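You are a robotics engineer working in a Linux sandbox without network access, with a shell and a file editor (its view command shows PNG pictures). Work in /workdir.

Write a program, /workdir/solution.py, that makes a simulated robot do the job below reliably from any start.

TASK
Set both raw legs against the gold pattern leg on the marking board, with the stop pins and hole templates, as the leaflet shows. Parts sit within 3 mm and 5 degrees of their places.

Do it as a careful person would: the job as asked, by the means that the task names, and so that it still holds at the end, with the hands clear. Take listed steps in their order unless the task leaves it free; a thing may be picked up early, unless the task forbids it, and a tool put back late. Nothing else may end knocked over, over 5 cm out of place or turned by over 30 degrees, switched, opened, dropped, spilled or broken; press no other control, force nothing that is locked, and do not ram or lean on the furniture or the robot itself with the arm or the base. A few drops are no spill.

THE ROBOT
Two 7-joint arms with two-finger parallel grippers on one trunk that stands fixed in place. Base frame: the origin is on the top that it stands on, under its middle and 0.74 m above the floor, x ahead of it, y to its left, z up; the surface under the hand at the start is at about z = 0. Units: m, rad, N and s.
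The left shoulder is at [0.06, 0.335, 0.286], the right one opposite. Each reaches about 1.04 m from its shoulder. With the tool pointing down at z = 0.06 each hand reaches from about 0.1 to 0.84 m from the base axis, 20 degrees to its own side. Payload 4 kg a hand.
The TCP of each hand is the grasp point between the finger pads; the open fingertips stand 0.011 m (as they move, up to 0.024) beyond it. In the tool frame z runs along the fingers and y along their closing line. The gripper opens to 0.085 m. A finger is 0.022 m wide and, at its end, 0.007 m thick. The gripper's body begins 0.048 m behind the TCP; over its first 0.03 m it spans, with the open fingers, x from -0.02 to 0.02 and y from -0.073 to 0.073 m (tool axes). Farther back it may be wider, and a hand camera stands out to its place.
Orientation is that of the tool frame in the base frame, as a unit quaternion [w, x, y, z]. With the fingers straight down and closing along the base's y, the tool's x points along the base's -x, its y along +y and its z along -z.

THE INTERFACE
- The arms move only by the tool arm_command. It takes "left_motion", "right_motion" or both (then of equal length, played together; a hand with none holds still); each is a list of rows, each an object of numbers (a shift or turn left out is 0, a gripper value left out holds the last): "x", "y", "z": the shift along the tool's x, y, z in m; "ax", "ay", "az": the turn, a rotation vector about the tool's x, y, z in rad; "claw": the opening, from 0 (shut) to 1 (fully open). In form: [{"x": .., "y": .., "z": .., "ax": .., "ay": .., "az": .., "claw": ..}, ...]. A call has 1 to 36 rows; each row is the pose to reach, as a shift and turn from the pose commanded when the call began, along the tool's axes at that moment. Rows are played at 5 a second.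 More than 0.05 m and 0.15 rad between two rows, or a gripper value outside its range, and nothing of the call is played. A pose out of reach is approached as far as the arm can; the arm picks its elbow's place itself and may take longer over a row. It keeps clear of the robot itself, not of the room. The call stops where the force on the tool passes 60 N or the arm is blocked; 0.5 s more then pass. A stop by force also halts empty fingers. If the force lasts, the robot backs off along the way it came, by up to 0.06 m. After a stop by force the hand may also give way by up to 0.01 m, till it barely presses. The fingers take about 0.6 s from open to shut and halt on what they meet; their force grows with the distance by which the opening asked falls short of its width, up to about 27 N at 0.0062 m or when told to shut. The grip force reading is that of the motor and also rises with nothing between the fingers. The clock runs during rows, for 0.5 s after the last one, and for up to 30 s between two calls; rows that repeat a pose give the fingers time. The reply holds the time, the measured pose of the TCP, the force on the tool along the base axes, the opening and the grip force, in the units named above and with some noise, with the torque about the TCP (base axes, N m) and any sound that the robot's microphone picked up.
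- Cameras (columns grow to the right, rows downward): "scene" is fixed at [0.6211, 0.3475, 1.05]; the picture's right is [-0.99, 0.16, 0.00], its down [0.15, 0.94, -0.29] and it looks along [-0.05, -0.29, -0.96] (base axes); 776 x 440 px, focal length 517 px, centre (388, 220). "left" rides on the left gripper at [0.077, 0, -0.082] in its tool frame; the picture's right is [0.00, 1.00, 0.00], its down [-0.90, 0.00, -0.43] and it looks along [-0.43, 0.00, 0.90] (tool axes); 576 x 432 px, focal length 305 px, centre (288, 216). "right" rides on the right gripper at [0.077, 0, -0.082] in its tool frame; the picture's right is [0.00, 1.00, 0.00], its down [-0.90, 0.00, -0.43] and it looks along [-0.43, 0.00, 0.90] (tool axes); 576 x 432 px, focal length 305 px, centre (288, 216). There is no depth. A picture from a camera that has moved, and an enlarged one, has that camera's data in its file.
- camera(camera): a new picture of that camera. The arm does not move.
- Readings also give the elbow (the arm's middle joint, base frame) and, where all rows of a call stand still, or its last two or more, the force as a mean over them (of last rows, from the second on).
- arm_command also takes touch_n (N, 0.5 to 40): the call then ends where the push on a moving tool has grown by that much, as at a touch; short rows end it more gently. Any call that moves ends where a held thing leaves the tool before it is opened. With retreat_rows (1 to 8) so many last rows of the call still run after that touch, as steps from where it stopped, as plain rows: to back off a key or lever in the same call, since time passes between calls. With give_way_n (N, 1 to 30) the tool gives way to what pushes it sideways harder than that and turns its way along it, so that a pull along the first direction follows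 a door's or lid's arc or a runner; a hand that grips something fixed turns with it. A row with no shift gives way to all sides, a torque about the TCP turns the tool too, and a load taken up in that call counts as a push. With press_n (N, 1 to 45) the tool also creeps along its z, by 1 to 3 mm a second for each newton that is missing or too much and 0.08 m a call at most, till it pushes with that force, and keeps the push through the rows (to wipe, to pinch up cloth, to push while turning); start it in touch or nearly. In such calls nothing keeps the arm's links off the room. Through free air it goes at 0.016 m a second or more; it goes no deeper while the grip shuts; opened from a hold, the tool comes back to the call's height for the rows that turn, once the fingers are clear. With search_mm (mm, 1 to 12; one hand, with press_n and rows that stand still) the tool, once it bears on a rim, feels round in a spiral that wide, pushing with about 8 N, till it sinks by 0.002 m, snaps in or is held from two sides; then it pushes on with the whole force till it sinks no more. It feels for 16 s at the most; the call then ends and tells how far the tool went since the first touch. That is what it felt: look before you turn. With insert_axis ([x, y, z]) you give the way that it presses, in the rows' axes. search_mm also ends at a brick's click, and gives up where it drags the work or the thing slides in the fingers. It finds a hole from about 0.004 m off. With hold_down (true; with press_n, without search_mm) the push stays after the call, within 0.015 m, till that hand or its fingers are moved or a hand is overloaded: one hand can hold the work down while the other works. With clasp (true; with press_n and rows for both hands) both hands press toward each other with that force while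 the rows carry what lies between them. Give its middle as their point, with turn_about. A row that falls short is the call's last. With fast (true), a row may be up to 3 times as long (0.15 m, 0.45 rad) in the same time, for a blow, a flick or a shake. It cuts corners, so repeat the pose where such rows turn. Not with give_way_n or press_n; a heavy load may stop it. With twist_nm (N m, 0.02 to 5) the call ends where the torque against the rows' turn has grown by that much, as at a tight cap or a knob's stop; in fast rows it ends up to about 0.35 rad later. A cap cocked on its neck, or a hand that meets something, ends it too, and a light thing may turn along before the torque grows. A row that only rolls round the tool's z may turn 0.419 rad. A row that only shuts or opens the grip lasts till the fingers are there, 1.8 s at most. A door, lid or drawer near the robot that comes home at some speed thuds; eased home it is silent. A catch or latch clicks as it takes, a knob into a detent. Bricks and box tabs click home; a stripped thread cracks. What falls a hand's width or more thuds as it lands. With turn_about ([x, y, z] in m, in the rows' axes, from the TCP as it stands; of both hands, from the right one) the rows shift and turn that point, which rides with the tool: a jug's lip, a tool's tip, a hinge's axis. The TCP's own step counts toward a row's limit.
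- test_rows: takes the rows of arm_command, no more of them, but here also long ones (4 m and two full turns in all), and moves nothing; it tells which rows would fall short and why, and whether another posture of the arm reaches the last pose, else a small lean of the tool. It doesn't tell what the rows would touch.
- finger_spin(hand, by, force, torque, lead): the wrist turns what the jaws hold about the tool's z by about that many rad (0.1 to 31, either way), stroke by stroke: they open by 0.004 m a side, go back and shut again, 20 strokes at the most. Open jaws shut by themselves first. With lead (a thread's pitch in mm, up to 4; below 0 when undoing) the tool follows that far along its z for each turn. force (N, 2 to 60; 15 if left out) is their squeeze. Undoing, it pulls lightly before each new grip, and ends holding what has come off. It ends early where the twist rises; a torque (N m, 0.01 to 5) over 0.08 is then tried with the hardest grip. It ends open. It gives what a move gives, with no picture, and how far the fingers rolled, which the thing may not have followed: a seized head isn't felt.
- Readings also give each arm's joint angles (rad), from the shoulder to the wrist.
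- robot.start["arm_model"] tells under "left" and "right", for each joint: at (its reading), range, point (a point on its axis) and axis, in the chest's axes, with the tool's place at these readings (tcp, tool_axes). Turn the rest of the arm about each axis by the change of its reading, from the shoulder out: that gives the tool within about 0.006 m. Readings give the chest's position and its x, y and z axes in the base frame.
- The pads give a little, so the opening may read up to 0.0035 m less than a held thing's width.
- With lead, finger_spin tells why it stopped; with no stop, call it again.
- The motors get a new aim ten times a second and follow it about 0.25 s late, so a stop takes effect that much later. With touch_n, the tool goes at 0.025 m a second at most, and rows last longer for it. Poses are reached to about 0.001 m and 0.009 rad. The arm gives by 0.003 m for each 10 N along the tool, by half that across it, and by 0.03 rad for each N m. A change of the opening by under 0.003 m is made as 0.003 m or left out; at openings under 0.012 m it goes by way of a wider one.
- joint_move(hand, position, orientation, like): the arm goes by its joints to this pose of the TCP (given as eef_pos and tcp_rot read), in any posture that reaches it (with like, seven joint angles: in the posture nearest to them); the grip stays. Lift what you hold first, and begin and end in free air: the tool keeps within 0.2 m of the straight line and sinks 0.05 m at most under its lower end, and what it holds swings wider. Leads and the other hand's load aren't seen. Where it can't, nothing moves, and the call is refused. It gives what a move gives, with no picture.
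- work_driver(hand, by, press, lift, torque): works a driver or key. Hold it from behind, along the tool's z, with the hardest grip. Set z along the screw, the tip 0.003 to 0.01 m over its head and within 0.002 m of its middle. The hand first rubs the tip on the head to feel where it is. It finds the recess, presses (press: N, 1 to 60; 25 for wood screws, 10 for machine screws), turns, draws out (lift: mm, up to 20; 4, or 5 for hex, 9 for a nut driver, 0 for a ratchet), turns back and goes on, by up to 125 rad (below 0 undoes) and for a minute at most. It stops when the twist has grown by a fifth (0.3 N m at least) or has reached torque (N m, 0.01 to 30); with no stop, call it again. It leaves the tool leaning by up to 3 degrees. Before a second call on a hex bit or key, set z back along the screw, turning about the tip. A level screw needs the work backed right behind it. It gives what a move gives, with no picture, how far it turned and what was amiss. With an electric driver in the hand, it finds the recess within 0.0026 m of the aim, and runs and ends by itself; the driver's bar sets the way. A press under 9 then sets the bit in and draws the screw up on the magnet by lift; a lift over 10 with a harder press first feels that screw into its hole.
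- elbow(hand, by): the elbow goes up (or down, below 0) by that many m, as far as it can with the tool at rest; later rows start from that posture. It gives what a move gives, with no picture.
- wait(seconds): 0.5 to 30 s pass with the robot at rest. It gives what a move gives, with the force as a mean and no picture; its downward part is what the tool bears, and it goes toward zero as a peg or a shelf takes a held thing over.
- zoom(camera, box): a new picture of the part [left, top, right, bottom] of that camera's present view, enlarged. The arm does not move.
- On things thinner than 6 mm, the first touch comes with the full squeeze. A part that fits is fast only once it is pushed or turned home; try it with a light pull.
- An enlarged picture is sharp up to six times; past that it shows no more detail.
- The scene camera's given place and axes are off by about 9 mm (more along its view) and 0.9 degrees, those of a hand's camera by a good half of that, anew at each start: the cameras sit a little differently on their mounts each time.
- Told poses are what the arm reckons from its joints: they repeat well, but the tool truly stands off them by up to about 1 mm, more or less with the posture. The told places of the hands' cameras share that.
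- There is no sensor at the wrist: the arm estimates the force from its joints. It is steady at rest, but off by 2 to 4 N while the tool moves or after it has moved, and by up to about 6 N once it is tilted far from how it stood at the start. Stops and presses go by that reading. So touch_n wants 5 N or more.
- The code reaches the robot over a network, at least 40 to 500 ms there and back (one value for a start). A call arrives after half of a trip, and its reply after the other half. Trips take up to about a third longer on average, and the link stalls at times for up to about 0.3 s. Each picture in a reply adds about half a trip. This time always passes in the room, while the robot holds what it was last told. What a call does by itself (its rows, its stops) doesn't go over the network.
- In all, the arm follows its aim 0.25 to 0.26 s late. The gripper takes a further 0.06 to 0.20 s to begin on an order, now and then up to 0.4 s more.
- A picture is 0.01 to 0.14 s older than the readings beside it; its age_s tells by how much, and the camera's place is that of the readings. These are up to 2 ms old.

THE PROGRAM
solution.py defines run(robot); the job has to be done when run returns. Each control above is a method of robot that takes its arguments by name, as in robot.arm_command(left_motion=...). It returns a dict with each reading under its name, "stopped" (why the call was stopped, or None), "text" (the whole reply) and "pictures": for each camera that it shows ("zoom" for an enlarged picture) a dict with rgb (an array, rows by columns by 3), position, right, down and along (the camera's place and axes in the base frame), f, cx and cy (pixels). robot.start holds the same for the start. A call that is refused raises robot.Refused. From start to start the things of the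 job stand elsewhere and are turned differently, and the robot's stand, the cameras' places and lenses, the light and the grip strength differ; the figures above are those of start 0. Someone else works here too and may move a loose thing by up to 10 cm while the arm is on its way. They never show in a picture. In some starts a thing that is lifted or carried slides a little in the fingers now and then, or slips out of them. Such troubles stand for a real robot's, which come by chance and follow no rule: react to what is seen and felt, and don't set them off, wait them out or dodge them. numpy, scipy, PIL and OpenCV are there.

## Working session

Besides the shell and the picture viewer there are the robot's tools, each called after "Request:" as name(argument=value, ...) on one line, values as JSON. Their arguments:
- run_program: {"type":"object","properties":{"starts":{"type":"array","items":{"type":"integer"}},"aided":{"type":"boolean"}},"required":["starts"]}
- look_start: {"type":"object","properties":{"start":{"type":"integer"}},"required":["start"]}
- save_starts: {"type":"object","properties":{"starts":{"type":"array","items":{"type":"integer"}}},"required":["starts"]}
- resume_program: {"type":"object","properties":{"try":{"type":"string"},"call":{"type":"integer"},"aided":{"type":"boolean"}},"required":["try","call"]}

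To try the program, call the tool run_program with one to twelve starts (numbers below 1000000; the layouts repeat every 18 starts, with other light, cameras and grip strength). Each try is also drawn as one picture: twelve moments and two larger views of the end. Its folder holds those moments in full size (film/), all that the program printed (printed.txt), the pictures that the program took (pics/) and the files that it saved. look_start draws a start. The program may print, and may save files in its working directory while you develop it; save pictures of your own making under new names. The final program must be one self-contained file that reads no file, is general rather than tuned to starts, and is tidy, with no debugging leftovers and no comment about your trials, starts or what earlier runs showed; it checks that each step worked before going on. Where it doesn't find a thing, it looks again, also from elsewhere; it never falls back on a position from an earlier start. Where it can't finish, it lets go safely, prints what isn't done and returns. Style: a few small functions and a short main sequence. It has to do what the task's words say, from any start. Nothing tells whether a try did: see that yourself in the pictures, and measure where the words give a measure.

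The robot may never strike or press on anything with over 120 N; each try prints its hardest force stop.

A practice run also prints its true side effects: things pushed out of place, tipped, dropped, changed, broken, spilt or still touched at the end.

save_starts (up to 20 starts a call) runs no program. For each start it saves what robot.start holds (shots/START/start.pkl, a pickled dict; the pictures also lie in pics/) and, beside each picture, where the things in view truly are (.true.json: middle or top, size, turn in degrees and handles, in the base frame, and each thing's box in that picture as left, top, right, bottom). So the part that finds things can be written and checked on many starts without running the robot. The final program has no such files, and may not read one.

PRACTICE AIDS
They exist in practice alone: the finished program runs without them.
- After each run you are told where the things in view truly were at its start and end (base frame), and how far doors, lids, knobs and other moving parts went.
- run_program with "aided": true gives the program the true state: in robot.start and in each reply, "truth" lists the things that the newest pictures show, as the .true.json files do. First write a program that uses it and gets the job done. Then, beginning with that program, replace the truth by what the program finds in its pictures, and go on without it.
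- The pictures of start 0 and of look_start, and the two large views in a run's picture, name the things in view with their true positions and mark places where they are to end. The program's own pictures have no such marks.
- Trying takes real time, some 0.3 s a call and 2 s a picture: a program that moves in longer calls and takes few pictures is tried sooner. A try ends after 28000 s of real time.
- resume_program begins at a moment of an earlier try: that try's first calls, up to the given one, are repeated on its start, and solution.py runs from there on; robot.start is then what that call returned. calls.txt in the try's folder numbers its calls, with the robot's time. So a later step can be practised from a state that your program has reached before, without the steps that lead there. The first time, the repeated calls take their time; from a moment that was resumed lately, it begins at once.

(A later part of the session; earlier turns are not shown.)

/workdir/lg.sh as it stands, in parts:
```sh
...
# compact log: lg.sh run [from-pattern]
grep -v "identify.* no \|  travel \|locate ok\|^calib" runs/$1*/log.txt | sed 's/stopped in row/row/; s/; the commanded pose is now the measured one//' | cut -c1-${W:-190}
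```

```bash
cd /workdir && grep -v "identify.* no \|locate ok\|^calib" runs/018_start1/log.txt | sed 's/stopped in row/row/; s/; the commanded pose is now the measured one//' | cut -c1-200 | head -190 | tail -150
```

```text
    sight load [ 0.5  0.3 -0.5] mm [ 0.2 -0.  -0. ] deg board [ 0.1 -0.6  0.3] mm [ 0.  -0.1  0. ] deg to go [ -0.6  -0.5 -17.4] mm [-0.3 -0.   0. ] deg p73:0.90
      #147 [339.8   2.  199.2] F [1.4, 0.0, -6.2] gap 16.0 
      #148 [340.2   1.1 198.8] F [0.6, 0.1, -6.5] gap 16.0 
      #149 [339.9   1.5 185.5] F [2.6, 0.4, 2.2] gap 16.0 
      #150 [339.4   1.2 185.5] F [0.0, -0.7, 1.1] gap 29.5 
SEAT gold pattern leg YES [-0.9 -0.9 -1.5] mm [ 0.   0.1 -0. ] deg p74:0.82 p75:0.89
  travel right [289. 113. 320.] tilt 30 elbow 7 t 291.1 call 154 cpu 0.1
    locate LOST raw leg [426.5 303.   88.9] yaw 174.7 tilt 0.0 [-0.8  0.3 -0. ] mm [-0.  -0.  -0.7] deg p76:0.34
SEAT left raw leg NO [-0.5 -0.1  0.1] mm [-0.2  0.7 -0.2] deg p76:0.26 p77:0.23
    identify raw leg [435. 309.  15.] p76/78 OK raw leg [426.8 310.   88.9] yaw 174.6 tilt 0.0 [0.72 0.72 0.32 0.21]
CHOOSE left raw leg direct left raw leg [426.8 310.   88.9] yaw 174.6 tilt 0.0 cost 4.8 tilt 0/0 w16 cpu 3.9
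  travel right [  60. -580.  436.] tilt 0 elbow 62 t 313.3 call 162 cpu 0.9
      #163 [ 60.5 580.  434.7] F [0.6, 0.2, 0.9] gap 30.4 
  travel left [464. 346. 231.] tilt 0 elbow 46 t 322.6 call 165 cpu 0.5
      #168 [464.7 344.6 204.6] F [-0.1, 0.9, 2.5] gap 30.4 
      #171 [464.2 344.8 169.9] F [1.3, 0.9, 2.1] gap 30.4 
      #172 [464.2 345.  169.9] F [1.6, 1.5, 1.4] gap 16.0 
  travel left [334.  30. 220.] tilt 1 elbow 56 t 340.3 call 177 cpu 0.6
    sight load [ 1.5 -2.3 -0.6] mm [-0.8 -0.5  0. ] deg board [-1.4 -1.   0.6] mm [ 0.2 -0.3 -0.4] deg to go [  5.   -5.2 -32.6] mm [ 1.1  0.1 -0.4] deg p84:0.86
      #180 [336.3  24.9 203.8] F [0.6, 0.1, -5.2] gap 16.0 
    sight load [-0.7 -0.2 -0. ] mm [-0.1  0.1 -0.1] deg board [-1.4 -1.   0.4] mm [ 0.3 -0.3 -0.4] deg to go [  3.1  -3.5 -17.4] mm [0.1 0.1 0.1] deg p86:0.88
      #183 [335.7  24.8 198.1] F [1.0, 0.2, -4.7] gap 16.0 
      #184 [339.4  21.9 199.3] F [0.3, 1.0, -6.6] gap 16.0 
      #185 [339.6  22.  185.9] F [1.7, 3.0, 6.0] gap 16.0 
      #186 [339.6  21.9 185.9] F [0.9, 0.5, 2.2] gap 29.5 
SEAT left raw leg YES [-0.6  0.  -2.1] mm [ 0.   0.2 -0. ] deg p87:0.68 p88:0.66
  travel left [309. 234. 321.] tilt 30 elbow 4 t 357.4 call 190 cpu 0.1
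    locate LOST stop pin [113.3 -49.6   8. ] yaw 88.1 tilt 90.0 [ 3.9  0.5 -0. ] mm [-0.   0.  -4.6] deg p89:0.07
    identify stop pin [107. -90.  15.] p89/90 OK stop pin [110.  -84.9  28. ] yaw -177.7 tilt 0.0 [0.79 0.79 0.79 0.79]
CHOOSE far raw leg direct left raw leg [273.6 259.9  88.9] yaw 173.1 tilt 0.0 cost 6.1 tilt 0/0 w16 cpu 2.8
      #193 [309.1 234.  321. ] F [0.7, -1.6, -0.1] gap 29.5 
  travel left [316. 289. 230.] tilt 0 elbow 4 t 364.8 call 194 cpu 0.1
      #197 [317.5 289.1 205.1] F [-0.2, -0.2, 2.2] gap 29.5 
      #200 [317.4 289.1 170.3] F [1.6, 0.6, 1.9] gap 29.5 
      #201 [317.3 289.1 170.3] F [1.0, 0.8, 2.2] gap 16.0 
  travel left [372.  -6. 221.] tilt 0 elbow 35 t 380.3 call 204 cpu 0.6
    sight load [-4.8  1.8 -6.1] mm [ 0.8  0.7 -0.1] deg board [-2.1 -1.3  0.7] mm [ 0.2  0.  -0.2] deg to go [ -5.1   4.3 -27.7] mm [-0.5 -0.7 -0.3] deg p96:0.70
      #207 [367.8  -3.6 208.7] F [0.9, -0.4, -7.7] gap 16.0 
    sight load [-4.5  0.2 -0.9] mm [0.  1.8 0. ] deg board [-2.  -1.4  0.6] mm [ 0.3  0.  -0.2] deg to go [  1.1   2.8 -15.6] mm [-0.1 -1.7  0.2] deg p98:0.93
      #210 [367.7  -4.4 205.1] F [0.0, 0.3, -7.0] gap 16.0 
      #211 [363.8  -1.  204.8] F [1.0, -0.3, -7.7] gap 16.0 
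      #212 [363.6  -0.5 191.3] F [-2.3, 3.3, 1.8] gap 16.0 
      #213 [363.7  -0.3 191.2] F [0.6, -0.6, 1.1] gap 29.5 
SEAT far raw leg YES [-0.3  0.  -2. ] mm [-0.2 -0.7  0.4] deg p99:0.88 p100:0.94
  travel left [144. -15. 321.] tilt 30 elbow 23 t 397.0 call 217 cpu 0.1
    locate LOST stop pin [ 119.7 -198.9    8. ] yaw -77.6 tilt 90.0 [-1.   4.7 -0. ] mm [ 0.  -0.   2.8] deg p101:0.03
    identify stop pin [ 120. -235.   15.] p101/105 OK stop pin [ 121.1 -234.2   28. ] yaw -6.0 tilt 0.0 [0.81 0.81 0.81 0.81]
CHOOSE left stop pin direct left stop pin [110.  -84.9  28. ] yaw -177.7 tilt 0.0 cost 4.6 tilt 15/15 w16 cpu 5.8
      #223 [143.9 -15.4 321.3] F [1.0, -0.6, 0.2] gap 29.5 
  travel left [128. -84. 119.] tilt 15 elbow 53 t 411.0 call 225 cpu 0.1
      #228 [122.7 -86.1  94. ] F [0.9, -0.3, 2.7] gap 29.5 
      #231 [112.4 -86.   60.7] F [0.5, 0.7, 3.2] gap 29.5 
      #232 [112.5 -86.   60.9] F [0.6, 1.1, 3.8] gap 15.5 
  travel left [368.  86. 101.] tilt 15 elbow 20 t 427.7 call 235 cpu 0.8
    sight load [-0.8 -1.1  0.3] mm [-0.5  1.5  0.2] deg board [-1.  -1.9  0.4] mm [0.3 0.1 0.1] deg to go [ -7.    0.1 -37.7] mm [ 0.9 -1.4 -0.2] deg p111:0.74
      #238 [362.8  85.5  85.5] F [-0.2, 0.8, 0.4] gap 15.5 
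    sight load [-0.2  0.3 -0.3] mm [0.2 0.1 0.1] deg board [-1.5 -1.4 -0.5] mm [ 0.1  0.1 -0.2] deg to go [ -4.   -0.1 -22.9] mm [-0.6 -0.  -0.3] deg p113:0.71
      #241 [362.6  86.1  80.1] F [0.1, 1.1, 0.3] gap 15.5 
      #242 [359.7  86.2  79.9] F [0.7, 0.2, -0.1] gap 15.5 
      #243 [359.   85.8  63. ] F [-1.5, 2.3, 12.1] gap 15.5 
      #244 [358.8  86.   63. ] F [0.4, 0.4, 2.1] gap 29.5 
SEAT left stop pin YES [-0.2  0.1 -0.9] mm [-0.4  0.4 -0.1] deg p114:0.70 p115:0.76
  travel left [ 140. -133.  320.] tilt 30 elbow 38 t 448.5 call 249 cpu 0.3
CHOOSE far stop pin direct left stop pin [ 120.7 -234.1   28. ] yaw -6.0 tilt 0.0 cost 5.8 tilt 30/30 w16 cpu 3.8
      #251 [ 140.3 -133.1  319.8] F [1.1, 0.4, 2.0] gap 29.5 
  travel left [ 158. -238.  111.] tilt 30 elbow 69 t 459.8 call 253 cpu 0.5
      #256 [ 144.2 -242.2   89.3] F [2.7, -0.1, 2.5] gap 29.5 
      #259 [ 126.8 -239.1   59.2] F [1.0, -0.8, 2.0] gap 29.5 
      #260 [ 126.9 -238.9   59.2] F [1.2, -0.5, 2.7] gap 16.0 
  travel left [433.  21. 100.] tilt 30 elbow 66 t 476.6 call 263 cpu 1.5
    sight load [-1.9 -0.3 -0.9] mm [1.  1.6 0.1] deg board [-0.8 -1.9 -0.1] mm [ 0.3  0.1 -0.3] deg to go [  0.8  -8.7 -38.3] mm [-0.8 -1.5 -0.2] deg p122:0.78
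      #266 [431.5  16.5  84.2] F [1.6, 1.4, 0.2] gap 15.5 
    sight load [-0.1  0.4 -0.4] mm [ 0.1 -0.1  0. ] deg board [-1.  -1.9 -0.2] mm [ 0.2  0.1 -0.3] deg to go [  0.5  -3.7 -21.7] mm [ 0.1 -0.1 -0.2] deg p124:0.79
      #269 [431.9  16.   80.2] F [0.8, 1.3, 0.3] gap 15.5 
      #270 [431.9  13.8  79.9] F [0.8, 1.5, 0.2] gap 15.5 
      #271 [431.3  12.7  62.3] F [-2.8, 1.2, 8.5] gap 15.5 
      #272 [431.3  12.8  62.2] F [0.6, -0.4, 2.1] gap 29.5 
SEAT far stop pin YES [-1.4  0.7 -0.8] mm [-0.7 -1.  -0. ] deg p125:0.77 p126:0.77
  travel left [ 361. -175.  320.] tilt 30 elbow 52 t 497.7 call 277 cpu 1.1
    locate LOST hole template [ 286.  -368.7   11. ] yaw 123.8 tilt 0.0 [-0.1 -0.3  0. ] mm [-0.  0.  1.] deg p127:0.43
    identify hole template [ 274. -375.   11.] p127/128 OK hole template [ 286.2 -368.5   11. ] yaw 123.0 tilt 0.0 [0.78 0.78 0.78 0.72]
CHOOSE near hole template direct right hole template [ 436.4 -322.5   11. ] yaw -48.1 tilt 0.0 cost 7.5 tilt 0/0 w41 cpu 7.3
  travel left [ 60. 580. 436.] tilt 0 elbow 4 t 525.6 call 284 cpu 1.1
      #285 [  60.  -580.3  435.8] F [-0.2, -0.8, -1.1] gap 55.6 
  travel right [ 437. -322.   91.] tilt 0 elbow 1 t 535.0 call 287 cpu 0.7
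      #290 [ 437.1 -322.4   66.9] F [-1.0, 0.4, 2.2] gap 55.6 
      #293 [ 438.4 -322.1   30.3] F [-0.3, -0.3, 2.0] gap 55.6 
      #294 [ 439.1 -321.6   30.7] F [-0.7, 0.0, 0.1] gap 41.6 
  travel right [265.   9.  88.] tilt 0 elbow 39 t 559.3 call 300 cpu 1.1
    sight load [ 2.9 -0.5  1. ] mm [ 0.2 -1.8  0.6] deg board [-0.4 -0.1 -0.9] mm [-0.1 -0.1  0.1] deg to go [ -3.2  -0.3 -36.8] mm [-0.2  1.9 -0.3] deg p134:0.79
      #303 [263.    7.9  69. ] F [0.2, 0.7, 1.5] gap 41.6 
    sight load [ 0.8  0.5 -2.3] mm [0.3 2.1 0.3] deg board [-0.2 -0.1 -0.8] mm [-0.  -0.1  0.1] deg to go [ -0.9  -0.2 -15.7] mm [-0.7 -2.2 -0.2] deg p136:0.79
      #306 [261.    8.7  67. ] F [-0.7, 0.6, 0.3] gap 41.6 
      #307 [261.2   7.7  66.4] F [-0.7, 1.0, -0.3] gap 41.6 
      #308 [261.    8.8  52.8] F [-1.6, -1.3, 8.3] gap 41.6 
      #309 [260.9   8.7  52.8] F [-0.1, -0.1, 0.8] gap 55.2 
SEAT near hole template YES [-0.2  0.3  0. ] mm [-0.5 -0.6 -0.5] deg p137:0.77 p138:0.90
  travel right [ 318. -302.  321.] tilt 30 elbow 1 t 579.0 call 314 cpu 0.5
    locate LOST hole template [ 287.7 -369.2   11. ] yaw 122.8 tilt 0.0 [ 1.5 -0.7 -0. ] mm [-0.   0.  -0.2] deg p139:0.32
    identify hole template [ 300. -358.   11.] p139/140 OK hole template [ 287.7 -368.4   11. ] yaw 123.3 tilt 0.0 [0.68 0.68 0.68 0.59]
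CHOOSE right hole template direct right hole template [ 287.7 -368.4   11. ] yaw 123.3 tilt 0.0 cost 5.9 tilt 15/15 w41 cpu 2.8
      #317 [ 317.8 -302.2  321.2] F [-0.3, 0.3, 1.9] gap 55.2 
  travel right [ 298. -385.   89.] tilt 15 elbow 67 t 593.6 call 319 cpu 0.7
      #322 [ 294.4 -379.3   64.7] F [0.2, -1.6, 2.1] gap 55.2 
      #325 [ 289.3 -371.2   30. ] F [0.2, -1.0, 1.6] gap 55.2 
      #326 [ 289.8 -371.3   30. ] F [0.4, -0.6, 0.9] gap 41.6 
      #328 [ 370.1 -219.2   80.2] F [-0.7, -0.9, 1.4] gap 12.0 STOP row 9 (right hand): the held thing left the tool
  !! travel the arm did not get there 
  !! put the arm did not get there 
right hole template: the arm did not get there
      #329 [ 370.2 -218.7   80.3] F [-0.3, -1.1, 1.2] gap 56.0 
  travel right [ 345. -182.  320.] tilt 30 elbow 2 t 617.0 call 332 cpu 0.2
    identify hole template [ 360. -248.   11.] p145/146 OK hole template [ 367.5 -250.3   11. ] yaw 101.4 tilt 0.0 [0.71 0.71 0.71 0.68]
  travel right [289.  25. 334.] tilt 30 elbow 27 t 623.2 call 335 cpu 0.1
SEAT gold pattern leg YES [-0.4  0.1  0.3] mm [-0.2  0.1 -0.2] deg p147:0.76 p148:0.88
SEAT left raw leg YES [-0.2 -0.3 -2.2] mm [-0.1  0.2  0. ] deg p147:0.86 p149:0.89
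SEAT far raw leg YES [ 0.6 -0.2  1.1] mm [0.1 0.3 0.2] deg p147:0.79 p150:0.81
SEAT left stop pin NO [ 0.1 -0.7 -0. ] mm [ 0.4 -0.1  0.1] deg p147:0.37 p151:0.17
SEAT far stop pin NO [-0.  -0.4 -0.2] mm [-0.6 -0.4  0. ] deg p147:0.35 p152:0.15
SEAT near hole template YES [-0.5  0.3  1.2] mm [-0.1  0.7 -0.1] deg p147:0.54 p153:0.90
  travel right [290.  25. 321.] tilt 30 elbow 27 t 626.8 call 343 cpu 0.1
SEAT left stop pin YES [ 0.2 -0.7 -0.1] mm [ 0.4 -0.1  0. ] deg p154:0.53 p155:0.19
  travel right [490.  26. 320.] tilt 30 elbow 22 t 639.9 call 354 cpu 0.1
SEAT far stop pin YES [ 0.1 -0.1 -1.2] mm [0.  0.1 0. ] deg p164:0.50 p165:0.38
  travel right [ 305. -144.  321.] tilt 30 elbow 2 t 643.9 call 357 cpu 0.1
    locate LOST hole template [ 367.2 -249.7   11. ] yaw 101.4 tilt 0.0 [-1.   0.4  0. ] mm [-0.  -0.  -1.2] deg p166:0.43
    identify hole template [ 361. -249.   11.] p166/167 OK hole template [ 367.3 -249.7   11. ] yaw 101.5 tilt 0.0 [0.89 0.89 0.89 0.88]
CHOOSE right hole template direct right hole template [ 367.3 -249.7   11. ] yaw 101.5 tilt 0.0 cost 4.2 tilt 0/0 w41 cpu 3.5
      #360 [ 305.1 -144.3  321. ] F [-0.2, 0.4, 0.2] gap 56.0 
  travel right [ 368. -249.   91.] tilt 0 elbow 6 t 656.0 call 361 cpu 0.5
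      #364 [ 366.6 -250.3   65.5] F [-0.8, 1.0, 2.6] gap 56.0 
      #367 [ 366.3 -250.4   31. ] F [0.6, 0.6, 2.5] gap 56.0 
      #368 [ 366.5 -250.4   31.1] F [0.5, 0.5, 2.3] gap 41.6 
      #370 [ 372.2 -188.9   77. ] F [-0.1, -0.4, -0.1] gap 0.0 STOP row 3 (right hand): the held thing left the tool
  !! travel the arm did not get there 
  !! put the arm did not get there 
right hole template: the arm did not get there
      #371 [ 372.1 -188.8   76.8] F [-0.3, -0.1, -0.1] gap 55.6 
  travel right [ 327. -151.  320.] tilt 30 elbow 6 t 674.8 call 373 cpu 0.2
    identify hole template [ 363. -255.   11.] p172/173 OK hole template [ 371.2 -251.1   11. ] yaw 129.9 tilt 0.0 [0.77 0.77 0.77 0.69]
  travel right [290.  26. 332.] tilt 30 elbow 20 t 681.0 call 376 cpu 0.1
SEAT gold pattern leg YES [-0.4  0.1  0.3] mm [-0.2  0.1 -0.2] deg p174:0.78 p175:0.89
SEAT left raw leg YES [-0.1 -0.2 -2.2] mm [-0.1  0.1  0. ] deg p174:0.87 p176:0.89
SEAT far raw leg YES [ 0.2 -0.2  0.9] mm [ 0.  -0.   0.2] deg p174:0.79 p177:0.80
SEAT near hole template YES [-0.4  0.3  1.4] mm [-0.2  0.7 -0.1] deg p174:0.54 p178:0.90
SEAT left stop pin NO [ 0.2 -0.7 -0.1] mm [ 0.4 -0.1  0.1] deg p174:0.38 p179:0.19
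SEAT far stop pin NO [ 0.  -0.4 -0.2] mm [-0.6 -0.5  0. ] deg p174:0.30 p180:0.13
  travel right [290.  26. 321.] tilt 30 elbow 21 t 684.6 call 384 cpu 0.1
SEAT left stop pin YES [ 0.2 -0.7 -0.1] mm [ 0.4 -0.1 -0. ] deg p181:0.50 p182:0.18
  travel right [491.  26. 320.] tilt 30 elbow 15 t 697.8 call 395 cpu 0.1
```

View /workdir/runs/018_start1/film.png

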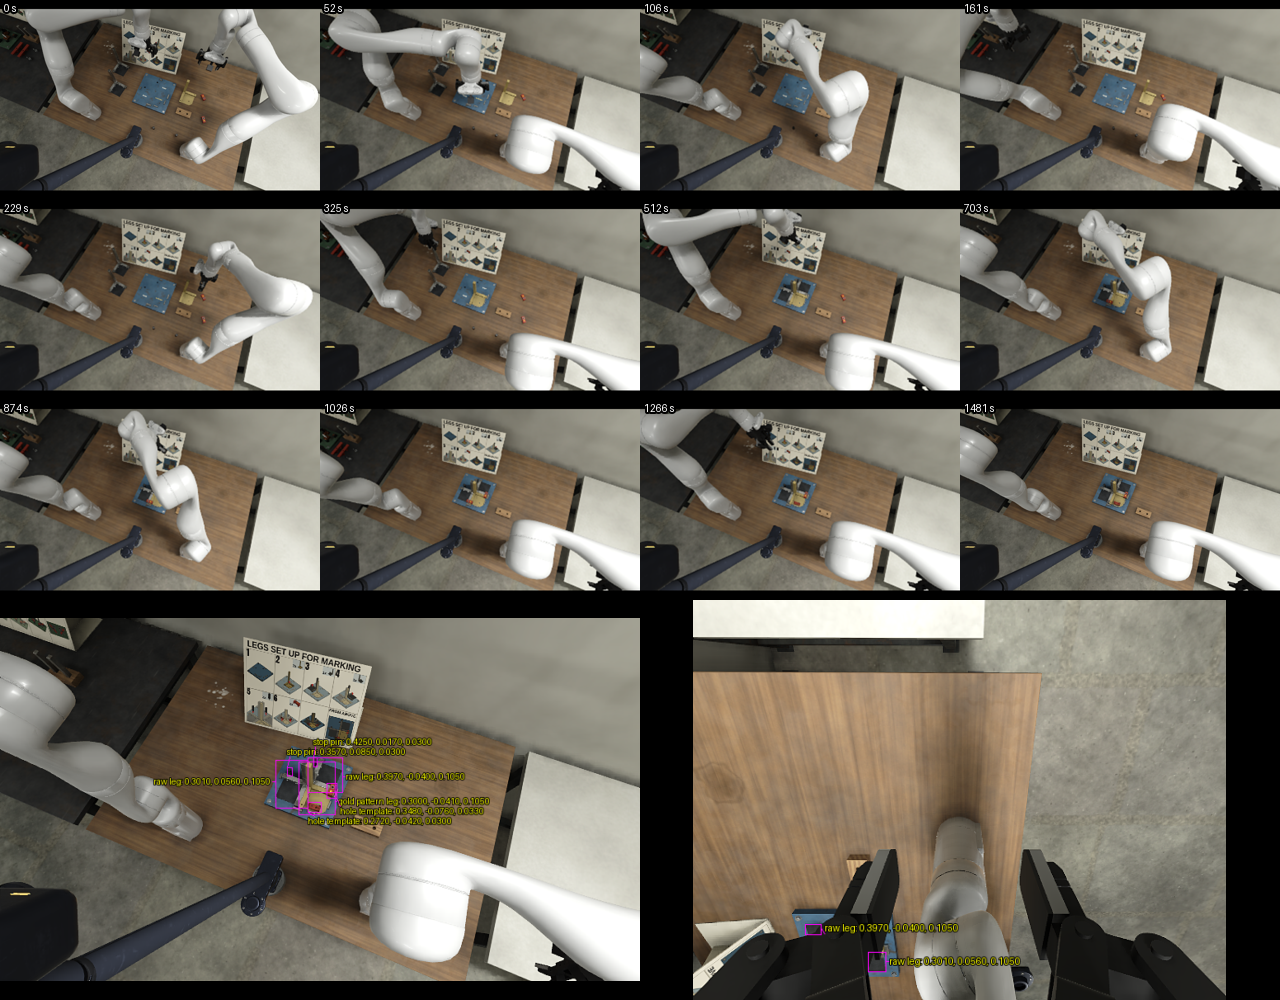

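```bash
cd /workdir && grep -v "identify.* no \|locate ok\|^calib" runs/018_start1/log.txt | sed 's/stopped in row/row/; s/; the commanded pose is now the measured one//' | cut -c1-260 | sed -n 190,275p; cat runs/018_start1/printed.txt
```

```text
  travel right [491.  26. 320.] tilt 30 elbow 15 t 697.8 call 395 cpu 0.1
SEAT far stop pin NO [ 0.1  0.  -1.3] mm [-0.1  0.1 -0. ] deg p191:0.44 p192:0.39
  travel right [ 318. -242.  320.] tilt 30 elbow 6 t 711.8 call 405 cpu 0.1
  travel right [  60. -580.  436.] tilt 0 elbow 3 t 732.4 call 416 cpu 0.7
  travel left [315. 254. 320.] tilt 30 elbow 4 t 747.6 call 421 cpu 0.7
  travel left [ 60. 580. 436.] tilt 0 elbow 43 t 766.9 call 432 cpu 0.7
  travel right [ 325. -195.  348.] tilt 0 elbow 1 t 778.5 call 435 cpu 0.8
    locate LOST hole template [ 370.9 -251.5   11. ] yaw 129.9 tilt 0.0 [-0.3 -0.   0. ] mm [-0. -0.  0.] deg p212:0.31
SEAT far stop pin YES [-0.1  0.9 -1.3] mm [ 1.5 -0.1 -0.2] deg p212:0.81 p213:0.63
    identify hole template [251.   6.  27.] p212/214 OK hole template [273.1  -5.2  56.9] yaw -178.0 tilt 6.3 [0.63 0.63 0.63 0.63]
  travel right [238.  -1. 320.] tilt 30 elbow 8 t 788.3 call 440 cpu 0.1
    locate LOST hole template [271.3  -3.3  56.9] yaw -178.2 tilt 6.6 [-1.8  1.9  0.1] mm [-0.3 -0.2 -0.2] deg p215:0.20
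    identify hole template [ 366. -254.   11.] p215/216 OK hole template [ 371.6 -250.4   11. ] yaw 129.7 tilt 0.0 [0.86 0.86 0.86 0.85]
CHOOSE right hole template direct right hole template [ 371.6 -250.4   11. ] yaw 129.7 tilt 0.0 cost 4.2 tilt 0/0 w41 cpu 3.2
      #443 [237.7  -1.4 320.6] F [-1.0, 1.1, -0.1] gap 55.6 
  travel right [ 372. -250.   92.] tilt 0 elbow 30 t 802.7 call 445 cpu 0.6
      #448 [ 370.8 -251.5   65.8] F [0.2, 1.2, 1.5] gap 55.6 
      #451 [ 370.9 -252.7   31.3] F [-1.1, 1.0, 2.1] gap 55.6 
      #452 [ 371.  -252.7   31.3] F [-1.2, 1.9, 1.8] gap 41.6 
  travel right [350. -76.  88.] tilt 0 elbow 51 t 816.7 call 455 cpu 0.8
    sight load [ 1.6  2.  -1.6] mm [ 0.2 -0.5  0.2] deg board [ 0.2 -0.6 -0.1] mm [0.  0.1 0.1] deg to go [ -1.1  -2.9 -33.3] mm [-0.1  0.5 -0.4] deg p222:0.83
      #458 [348.9 -78.3  72.3] F [-0.3, 2.1, 0.6] gap 41.6 
    sight load [-0.3 -1.2  0.8] mm [-1.3  0.1  0.1] deg board [-0.1 -0.8 -0.2] mm [ 0.1  0.  -0. ] deg to go [ -0.2   0.9 -18.4] mm [ 1.3  0.1 -0.1] deg p224:0.83
      #461 [348.6 -78.4  67.6] F [-0.9, -0.2, -0.5] gap 41.6 
      #462 [348.7 -78.5  68. ] F [-0.6, -0.6, -1.2] gap 41.6 
      #463 [348.3 -77.9  53.5] F [-3.9, -1.9, 11.2] gap 41.6 
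      #464 [348.3 -78.1  53.4] F [-1.0, -0.6, 1.2] gap 55.2 
SEAT right hole template YES [-0.2  0.3 -0.4] mm [ 0.5 -0.3 -0.2] deg p225:0.78 p226:0.90
  travel right [290.  27. 333.] tilt 30 elbow 15 t 835.9 call 469 cpu 0.4
SEAT gold pattern leg YES [-0.3  0.2  0.3] mm [-0.2  0.1 -0.1] deg p227:0.75 p228:0.86
SEAT left raw leg YES [-0.2 -0.1 -2.1] mm [-0.1  0.1 -0.1] deg p227:0.87 p229:0.90
SEAT far raw leg YES [ 0.2 -0.3 -0.3] mm [-0.   0.   0.1] deg p227:0.81 p230:0.86
SEAT near hole template YES [-0.5  0.1  1.1] mm [-0.1  0.5  0.2] deg p227:0.51 p231:0.90
SEAT left stop pin YES [ 0.2 -0.6 -0.2] mm [ 0.4 -0.1  0. ] deg p227:0.60 p232:0.18
SEAT far stop pin NO [-0.1 -0.  -0.3] mm [-0.1 -0.6  0. ] deg p227:0.24 p233:0.15
SEAT right hole template YES [ 0.3 -0.3 -0.7] mm [ 0.1  0.  -0.3] deg p227:0.40 p234:0.93
  travel right [291.  25. 321.] tilt 30 elbow 15 t 840.0 call 478 cpu 0.1
SEAT far stop pin NO [ 0.  -0.  -0.4] mm [-0.1 -0.3 -0. ] deg p235:0.30 p236:0.16
  travel right [490.  27. 321.] tilt 30 elbow 30 t 853.3 call 489 cpu 0.1
SEAT far stop pin YES [ 0.2 -0.  -1.3] mm [-0.1  0.   0. ] deg p245:0.48 p246:0.39
  travel right [290.  26. 333.] tilt 30 elbow 14 t 856.8 call 492 cpu 0.1
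SEAT gold pattern leg YES [-0.3  0.2  0.4] mm [-0.2  0.1 -0. ] deg p247:0.74 p248:0.86
SEAT left raw leg YES [-0.2 -0.1 -2.1] mm [-0.1  0.1 -0. ] deg p247:0.86 p249:0.90
SEAT far raw leg YES [ 0.6 -0.4 -0.1] mm [0.  0.3 0.1] deg p247:0.81 p250:0.85
SEAT near hole template YES [-0.5  0.   1.1] mm [-0.2  0.5  0.2] deg p247:0.54 p251:0.90
SEAT left stop pin YES [ 0.1 -0.7  0. ] mm [ 0.4 -0.1  0. ] deg p247:0.62 p252:0.14
SEAT right hole template YES [ 0.3 -0.3 -0.5] mm [ 0.1 -0.  -0.2] deg p247:0.40 p253:0.93
SEAT far stop pin NO [-0.1 -0.  -0.3] mm [-0.2 -0.6  0. ] deg p247:0.28 p254:0.15
  travel right [290.  26. 321.] tilt 30 elbow 15 t 860.7 call 501 cpu 0.1
SEAT far stop pin NO [ 0.  -0.1 -0.4] mm [-0.1 -0.3 -0. ] deg p255:0.37 p256:0.16
  travel right [490.  26. 320.] tilt 30 elbow 33 t 874.1 call 512 cpu 0.1
SEAT far stop pin NO [ 0.2 -0.  -1.1] mm [-0.1  0.1 -0. ] deg p265:0.43 p266:0.37
  travel right [ 317. -242.  321.] tilt 30 elbow 9 t 887.8 call 522 cpu 0.1
  travel right [  60. -580.  436.] tilt 0 elbow 6 t 909.7 call 534 cpu 0.8
  travel left [314. 254. 320.] tilt 30 elbow 2 t 921.0 call 537 cpu 0.7
  travel left [ 61.  40. 370.] tilt 15 elbow 15 t 944.2 call 548 cpu 0.6
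SEAT far stop pin YES [ 1.2 -0.2 -1. ] mm [-0.   0.2 -0. ] deg p287:0.83 p288:0.72
  travel left [290. -14. 334.] tilt 30 elbow 26 t 957.3 call 553 cpu 1.3
SEAT gold pattern leg YES [-0.1 -0.2  3.7] mm [ 0.1 -0.5  0.2] deg p289:0.79 p290:0.80
SEAT left raw leg NO [-0.3  0.4 -4.8] mm [-0.1 -0.1 -0. ] deg p289:0.89 p291:0.89
SEAT far raw leg YES [-0.4 -0.2 -0.5] mm [-0.2 -0.3  0.3] deg p289:0.79 p292:0.81
SEAT near hole template YES [-0.4 -0.1  0.5] mm [0.9 0.  0. ] deg p289:0.82 p293:0.89
SEAT left stop pin YES [-0.  -0.6 -0.3] mm [ 0.5 -0.2 -0. ] deg p289:0.82 p294:0.42
SEAT right hole template YES [ 0.1 -0.2 -0.3] mm [ 0.  -0.  -0.2] deg p289:0.32 p295:0.80
SEAT far stop pin NO [-0.1 -0.1 -0.4] mm [-0.2 -0.6  0. ] deg p289:0.32 p296:0.14
  travel left [260.  20. 320.] tilt 30 elbow 23 t 961.4 call 562 cpu 0.1
  travel left [491. -14. 320.] tilt 30 elbow 21 t 972.5 call 570 cpu 0.1
  travel left [ 60. 579. 436.] tilt 0 elbow 63 t 993.3 call 581 cpu 0.9
  travel right [ 318. -244.  321.] tilt 30 elbow 3 t 1008.6 call 586 cpu 0.6
  travel right [  60. -579.  437.] tilt 0 elbow 37 t 1025.5 call 596 cpu 0.7
  travel left [314. 254. 320.] tilt 30 elbow 4 t 1036.2 call 599 cpu 0.7
  travel left [ 295. -112.  348.] tilt 0 elbow 26 t 1049.8 call 608 cpu 0.3
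  travel left [ 61. 580. 436.] tilt 0 elbow 46 t 1074.8 call 622 cpu 1.0
  travel right [ 526. -444.  348.] tilt 0 elbow 25 t 1082.2 call 624 cpu 0.7
  travel right [  60. -580.  436.] tilt 0 elbow 40 t 1097.3 call 633 cpu 0.6
  travel left [148. 122. 349.] tilt 0 elbow 28 t 1109.9 call 637 cpu 0.9
SEAT far stop pin YES [ 0.6 -0.3 -0.7] mm [-0.1  0.1 -0. ] deg p341:0.86 p342:0.80
CHOOSE left raw leg detour to raw leg [311.7 373.4  88.9] yaw 126.7 tilt 0.0 left raw leg [301.2  57.1 100. ] yaw 90.3 tilt 0.1 cost 31.0 tilt 45/45 w16 cpu 8.2
      #640 [147.5 122.3 348.7] F [0.4, -0.8, 0.6] gap 29.5 
  travel left [342.  78. 133.] tilt 45 elbow 66 t 1132.7 call 644 cpu 1.0
      #647 [339.7  62.7 116.1] F [1.0, 0.3, 2.9] gap 29.5 
      #650 [338.7  40.1  92.5] F [1.3, -1.0, 3.3] gap 29.5 
      #651 [339.3  40.7  92.7] F [3.4, -1.5, 2.8] gap 16.0 
  travel left [356. 381. 103.] tilt 45 elbow 4 t 1151.4 call 655 cpu 2.4
    sight load [ 2.5 -3.3 -5. ] mm [-3.4 -3.   0.1] deg board [0. 0. 0.] mm [ 0.  0. -0.] deg to go [ -1.6   3.8 -18.6] mm [ 3.6  3.1 -0.3] deg p348:0.62
      #658 [358.9 378.9  91.4] F [0.6, -2.3, -6.1] gap 16.0 
right hole template: the arm did not get there
right hole template: the arm did not get there
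near hole template: no hole template can be brought to its place
near hole template: no hole template can be brought to its place
near hole template: no hole template can be brought to its place
near hole template: no hole template can be brought to its place
near hole template: no hole template can be brought to its place
near hole template: no hole template can be brought to its place
near hole template: no hole template can be brought to its place
Stopped: the near hole template could not be seated. Not done: near hole template
```

```bash
cd /workdir && tail -32 runs/018_start8/log.txt | cut -c1-260; cat runs/018_start8/printed.txt
```

```text
      #391 [ 368.3 -426.5   40.4] F [0.3, 0.0, -0.1] gap 41.6 
    sight load [ 0.1 -0.3  0.5] mm [ 0.1 -0.1 -0.1] deg board [0. 0. 0.] mm [0. 0. 0.] deg to go [ 0.3  0.5 -8.1] mm [0.  0.2 0.2] deg p182:0.75
      #394 [ 368.9 -426.4   36.5] F [1.4, 0.8, 0.1] gap 41.6 
      #395 [ 368.5 -425.5   35.5] F [0.2, 1.3, -0.5] gap 41.6 
      #396 [ 369.2 -425.7   30.7] F [-0.6, 2.2, 5.2] gap 41.6 
      #397 [ 369.  -425.9   30.6] F [0.5, 0.9, -0.1] gap 55.2 
  travel right [ 356. -362.  320.] tilt 30 elbow 5 t 769.1 call 399 cpu 0.3
    identify hole template [ 376. -425.   11.] p183/184 OK hole template [ 367.3 -424.1   11. ] yaw -86.6 tilt 0.0 [0.74 0.74 0.74 0.7 ]
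  travel right [ 330. -246.  320.] tilt 30 elbow 6 t 774.5 call 402 cpu 0.1
    locate ok pin block [ 277.9 -281.    11. ] yaw -89.9 tilt 0.0 [-1.8  0.1 -0. ] mm [-0.   0.  -0.4] deg p185:0.84
    locate ok hole template [ 367.8 -423.7   11. ] yaw -87.0 tilt 0.0 [0.6 0.4 0. ] mm [-0.  -0.  -0.3] deg p185:0.76
CHOOSE right hole template direct right hole template [ 367.8 -423.7   11. ] yaw -87.0 tilt 0.0 cost 6.6 tilt 0/0 w41 cpu 4.4
      #404 [ 329.7 -246.5  320.5] F [1.1, 0.9, 0.1] gap 55.2 
  travel right [ 368. -423.   91.] tilt 0 elbow 16 t 794.3 call 408 cpu 0.7
    locate ok hole template [ 367.7 -424.2   11. ] yaw -86.6 tilt 0.0 [-0.1 -0.5 -0. ] mm [-0.  -0.   0.4] deg p186:0.80 p187:0.90
      #411 [ 367.8 -424.    66.2] F [0.6, 0.7, -0.1] gap 55.2 
    locate ok hole template [ 367.7 -424.2   11. ] yaw -86.6 tilt 0.0 [-0.  0. -0.] mm [-0.  -0.   0.1] deg p188:0.81 p189:0.89
      #414 [ 367.3 -424.9   30.8] F [-1.4, -0.3, 0.3] gap 55.2 
      #415 [ 367.6 -424.5   30.8] F [-1.0, 0.2, -0.6] gap 41.6 
  travel right [ 349. -125.   88.] tilt 0 elbow 148 t 821.3 call 423 cpu 2.1
    sight load [-1.1 -0.4 -0.3] mm [ 1.1 -0.3  0.4] deg board [-0.7 -0.4 -0.4] mm [ 0.1 -0.  -0.1] deg to go [ -0.6  -0.6 -35. ] mm [-1.   0.2 -0.3] deg p191:0.82
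      #426 [ 347.7 -124.5   70.4] F [-0.9, -0.5, 0.4] gap 41.6 
    sight load [ 0.3  0.8 -2.4] mm [-1.2 -0.2  0.1] deg board [-0.8 -0.3 -0.7] mm [ 0.1 -0.  -0. ] deg to go [  0.1  -1.1 -15.6] mm [1.3 0.4 0. ] deg p193:0.82
      #429 [ 347.7 -126.5   68.6] F [-1.0, -1.0, 0.4] gap 41.6 
      #430 [ 348.2 -126.3   68.2] F [-2.3, -1.1, 0.8] gap 41.6 
      #431 [ 348.1 -126.2   53.1] F [0.0, 2.3, 3.6] gap 41.6 
      #432 [ 348.1 -126.2   53.1] F [1.1, 0.0, 0.9] gap 55.2 
SEAT right hole template YES [-0.  -0.9 -0.6] mm [ 0.2 -0.3  0. ] deg p194:0.77 p195:0.90
  !! travel the arm did not get there 
right hole template: the arm did not get there
  travel right [  60. -581.  436.] tilt 0 elbow 63 t 859.7 call 444 cpu 0.8
END cpu 130.803558109 board marking board [343.8 -45.4  13. ] yaw 0.2 tilt 0.0
right hole template: the arm did not get there
```

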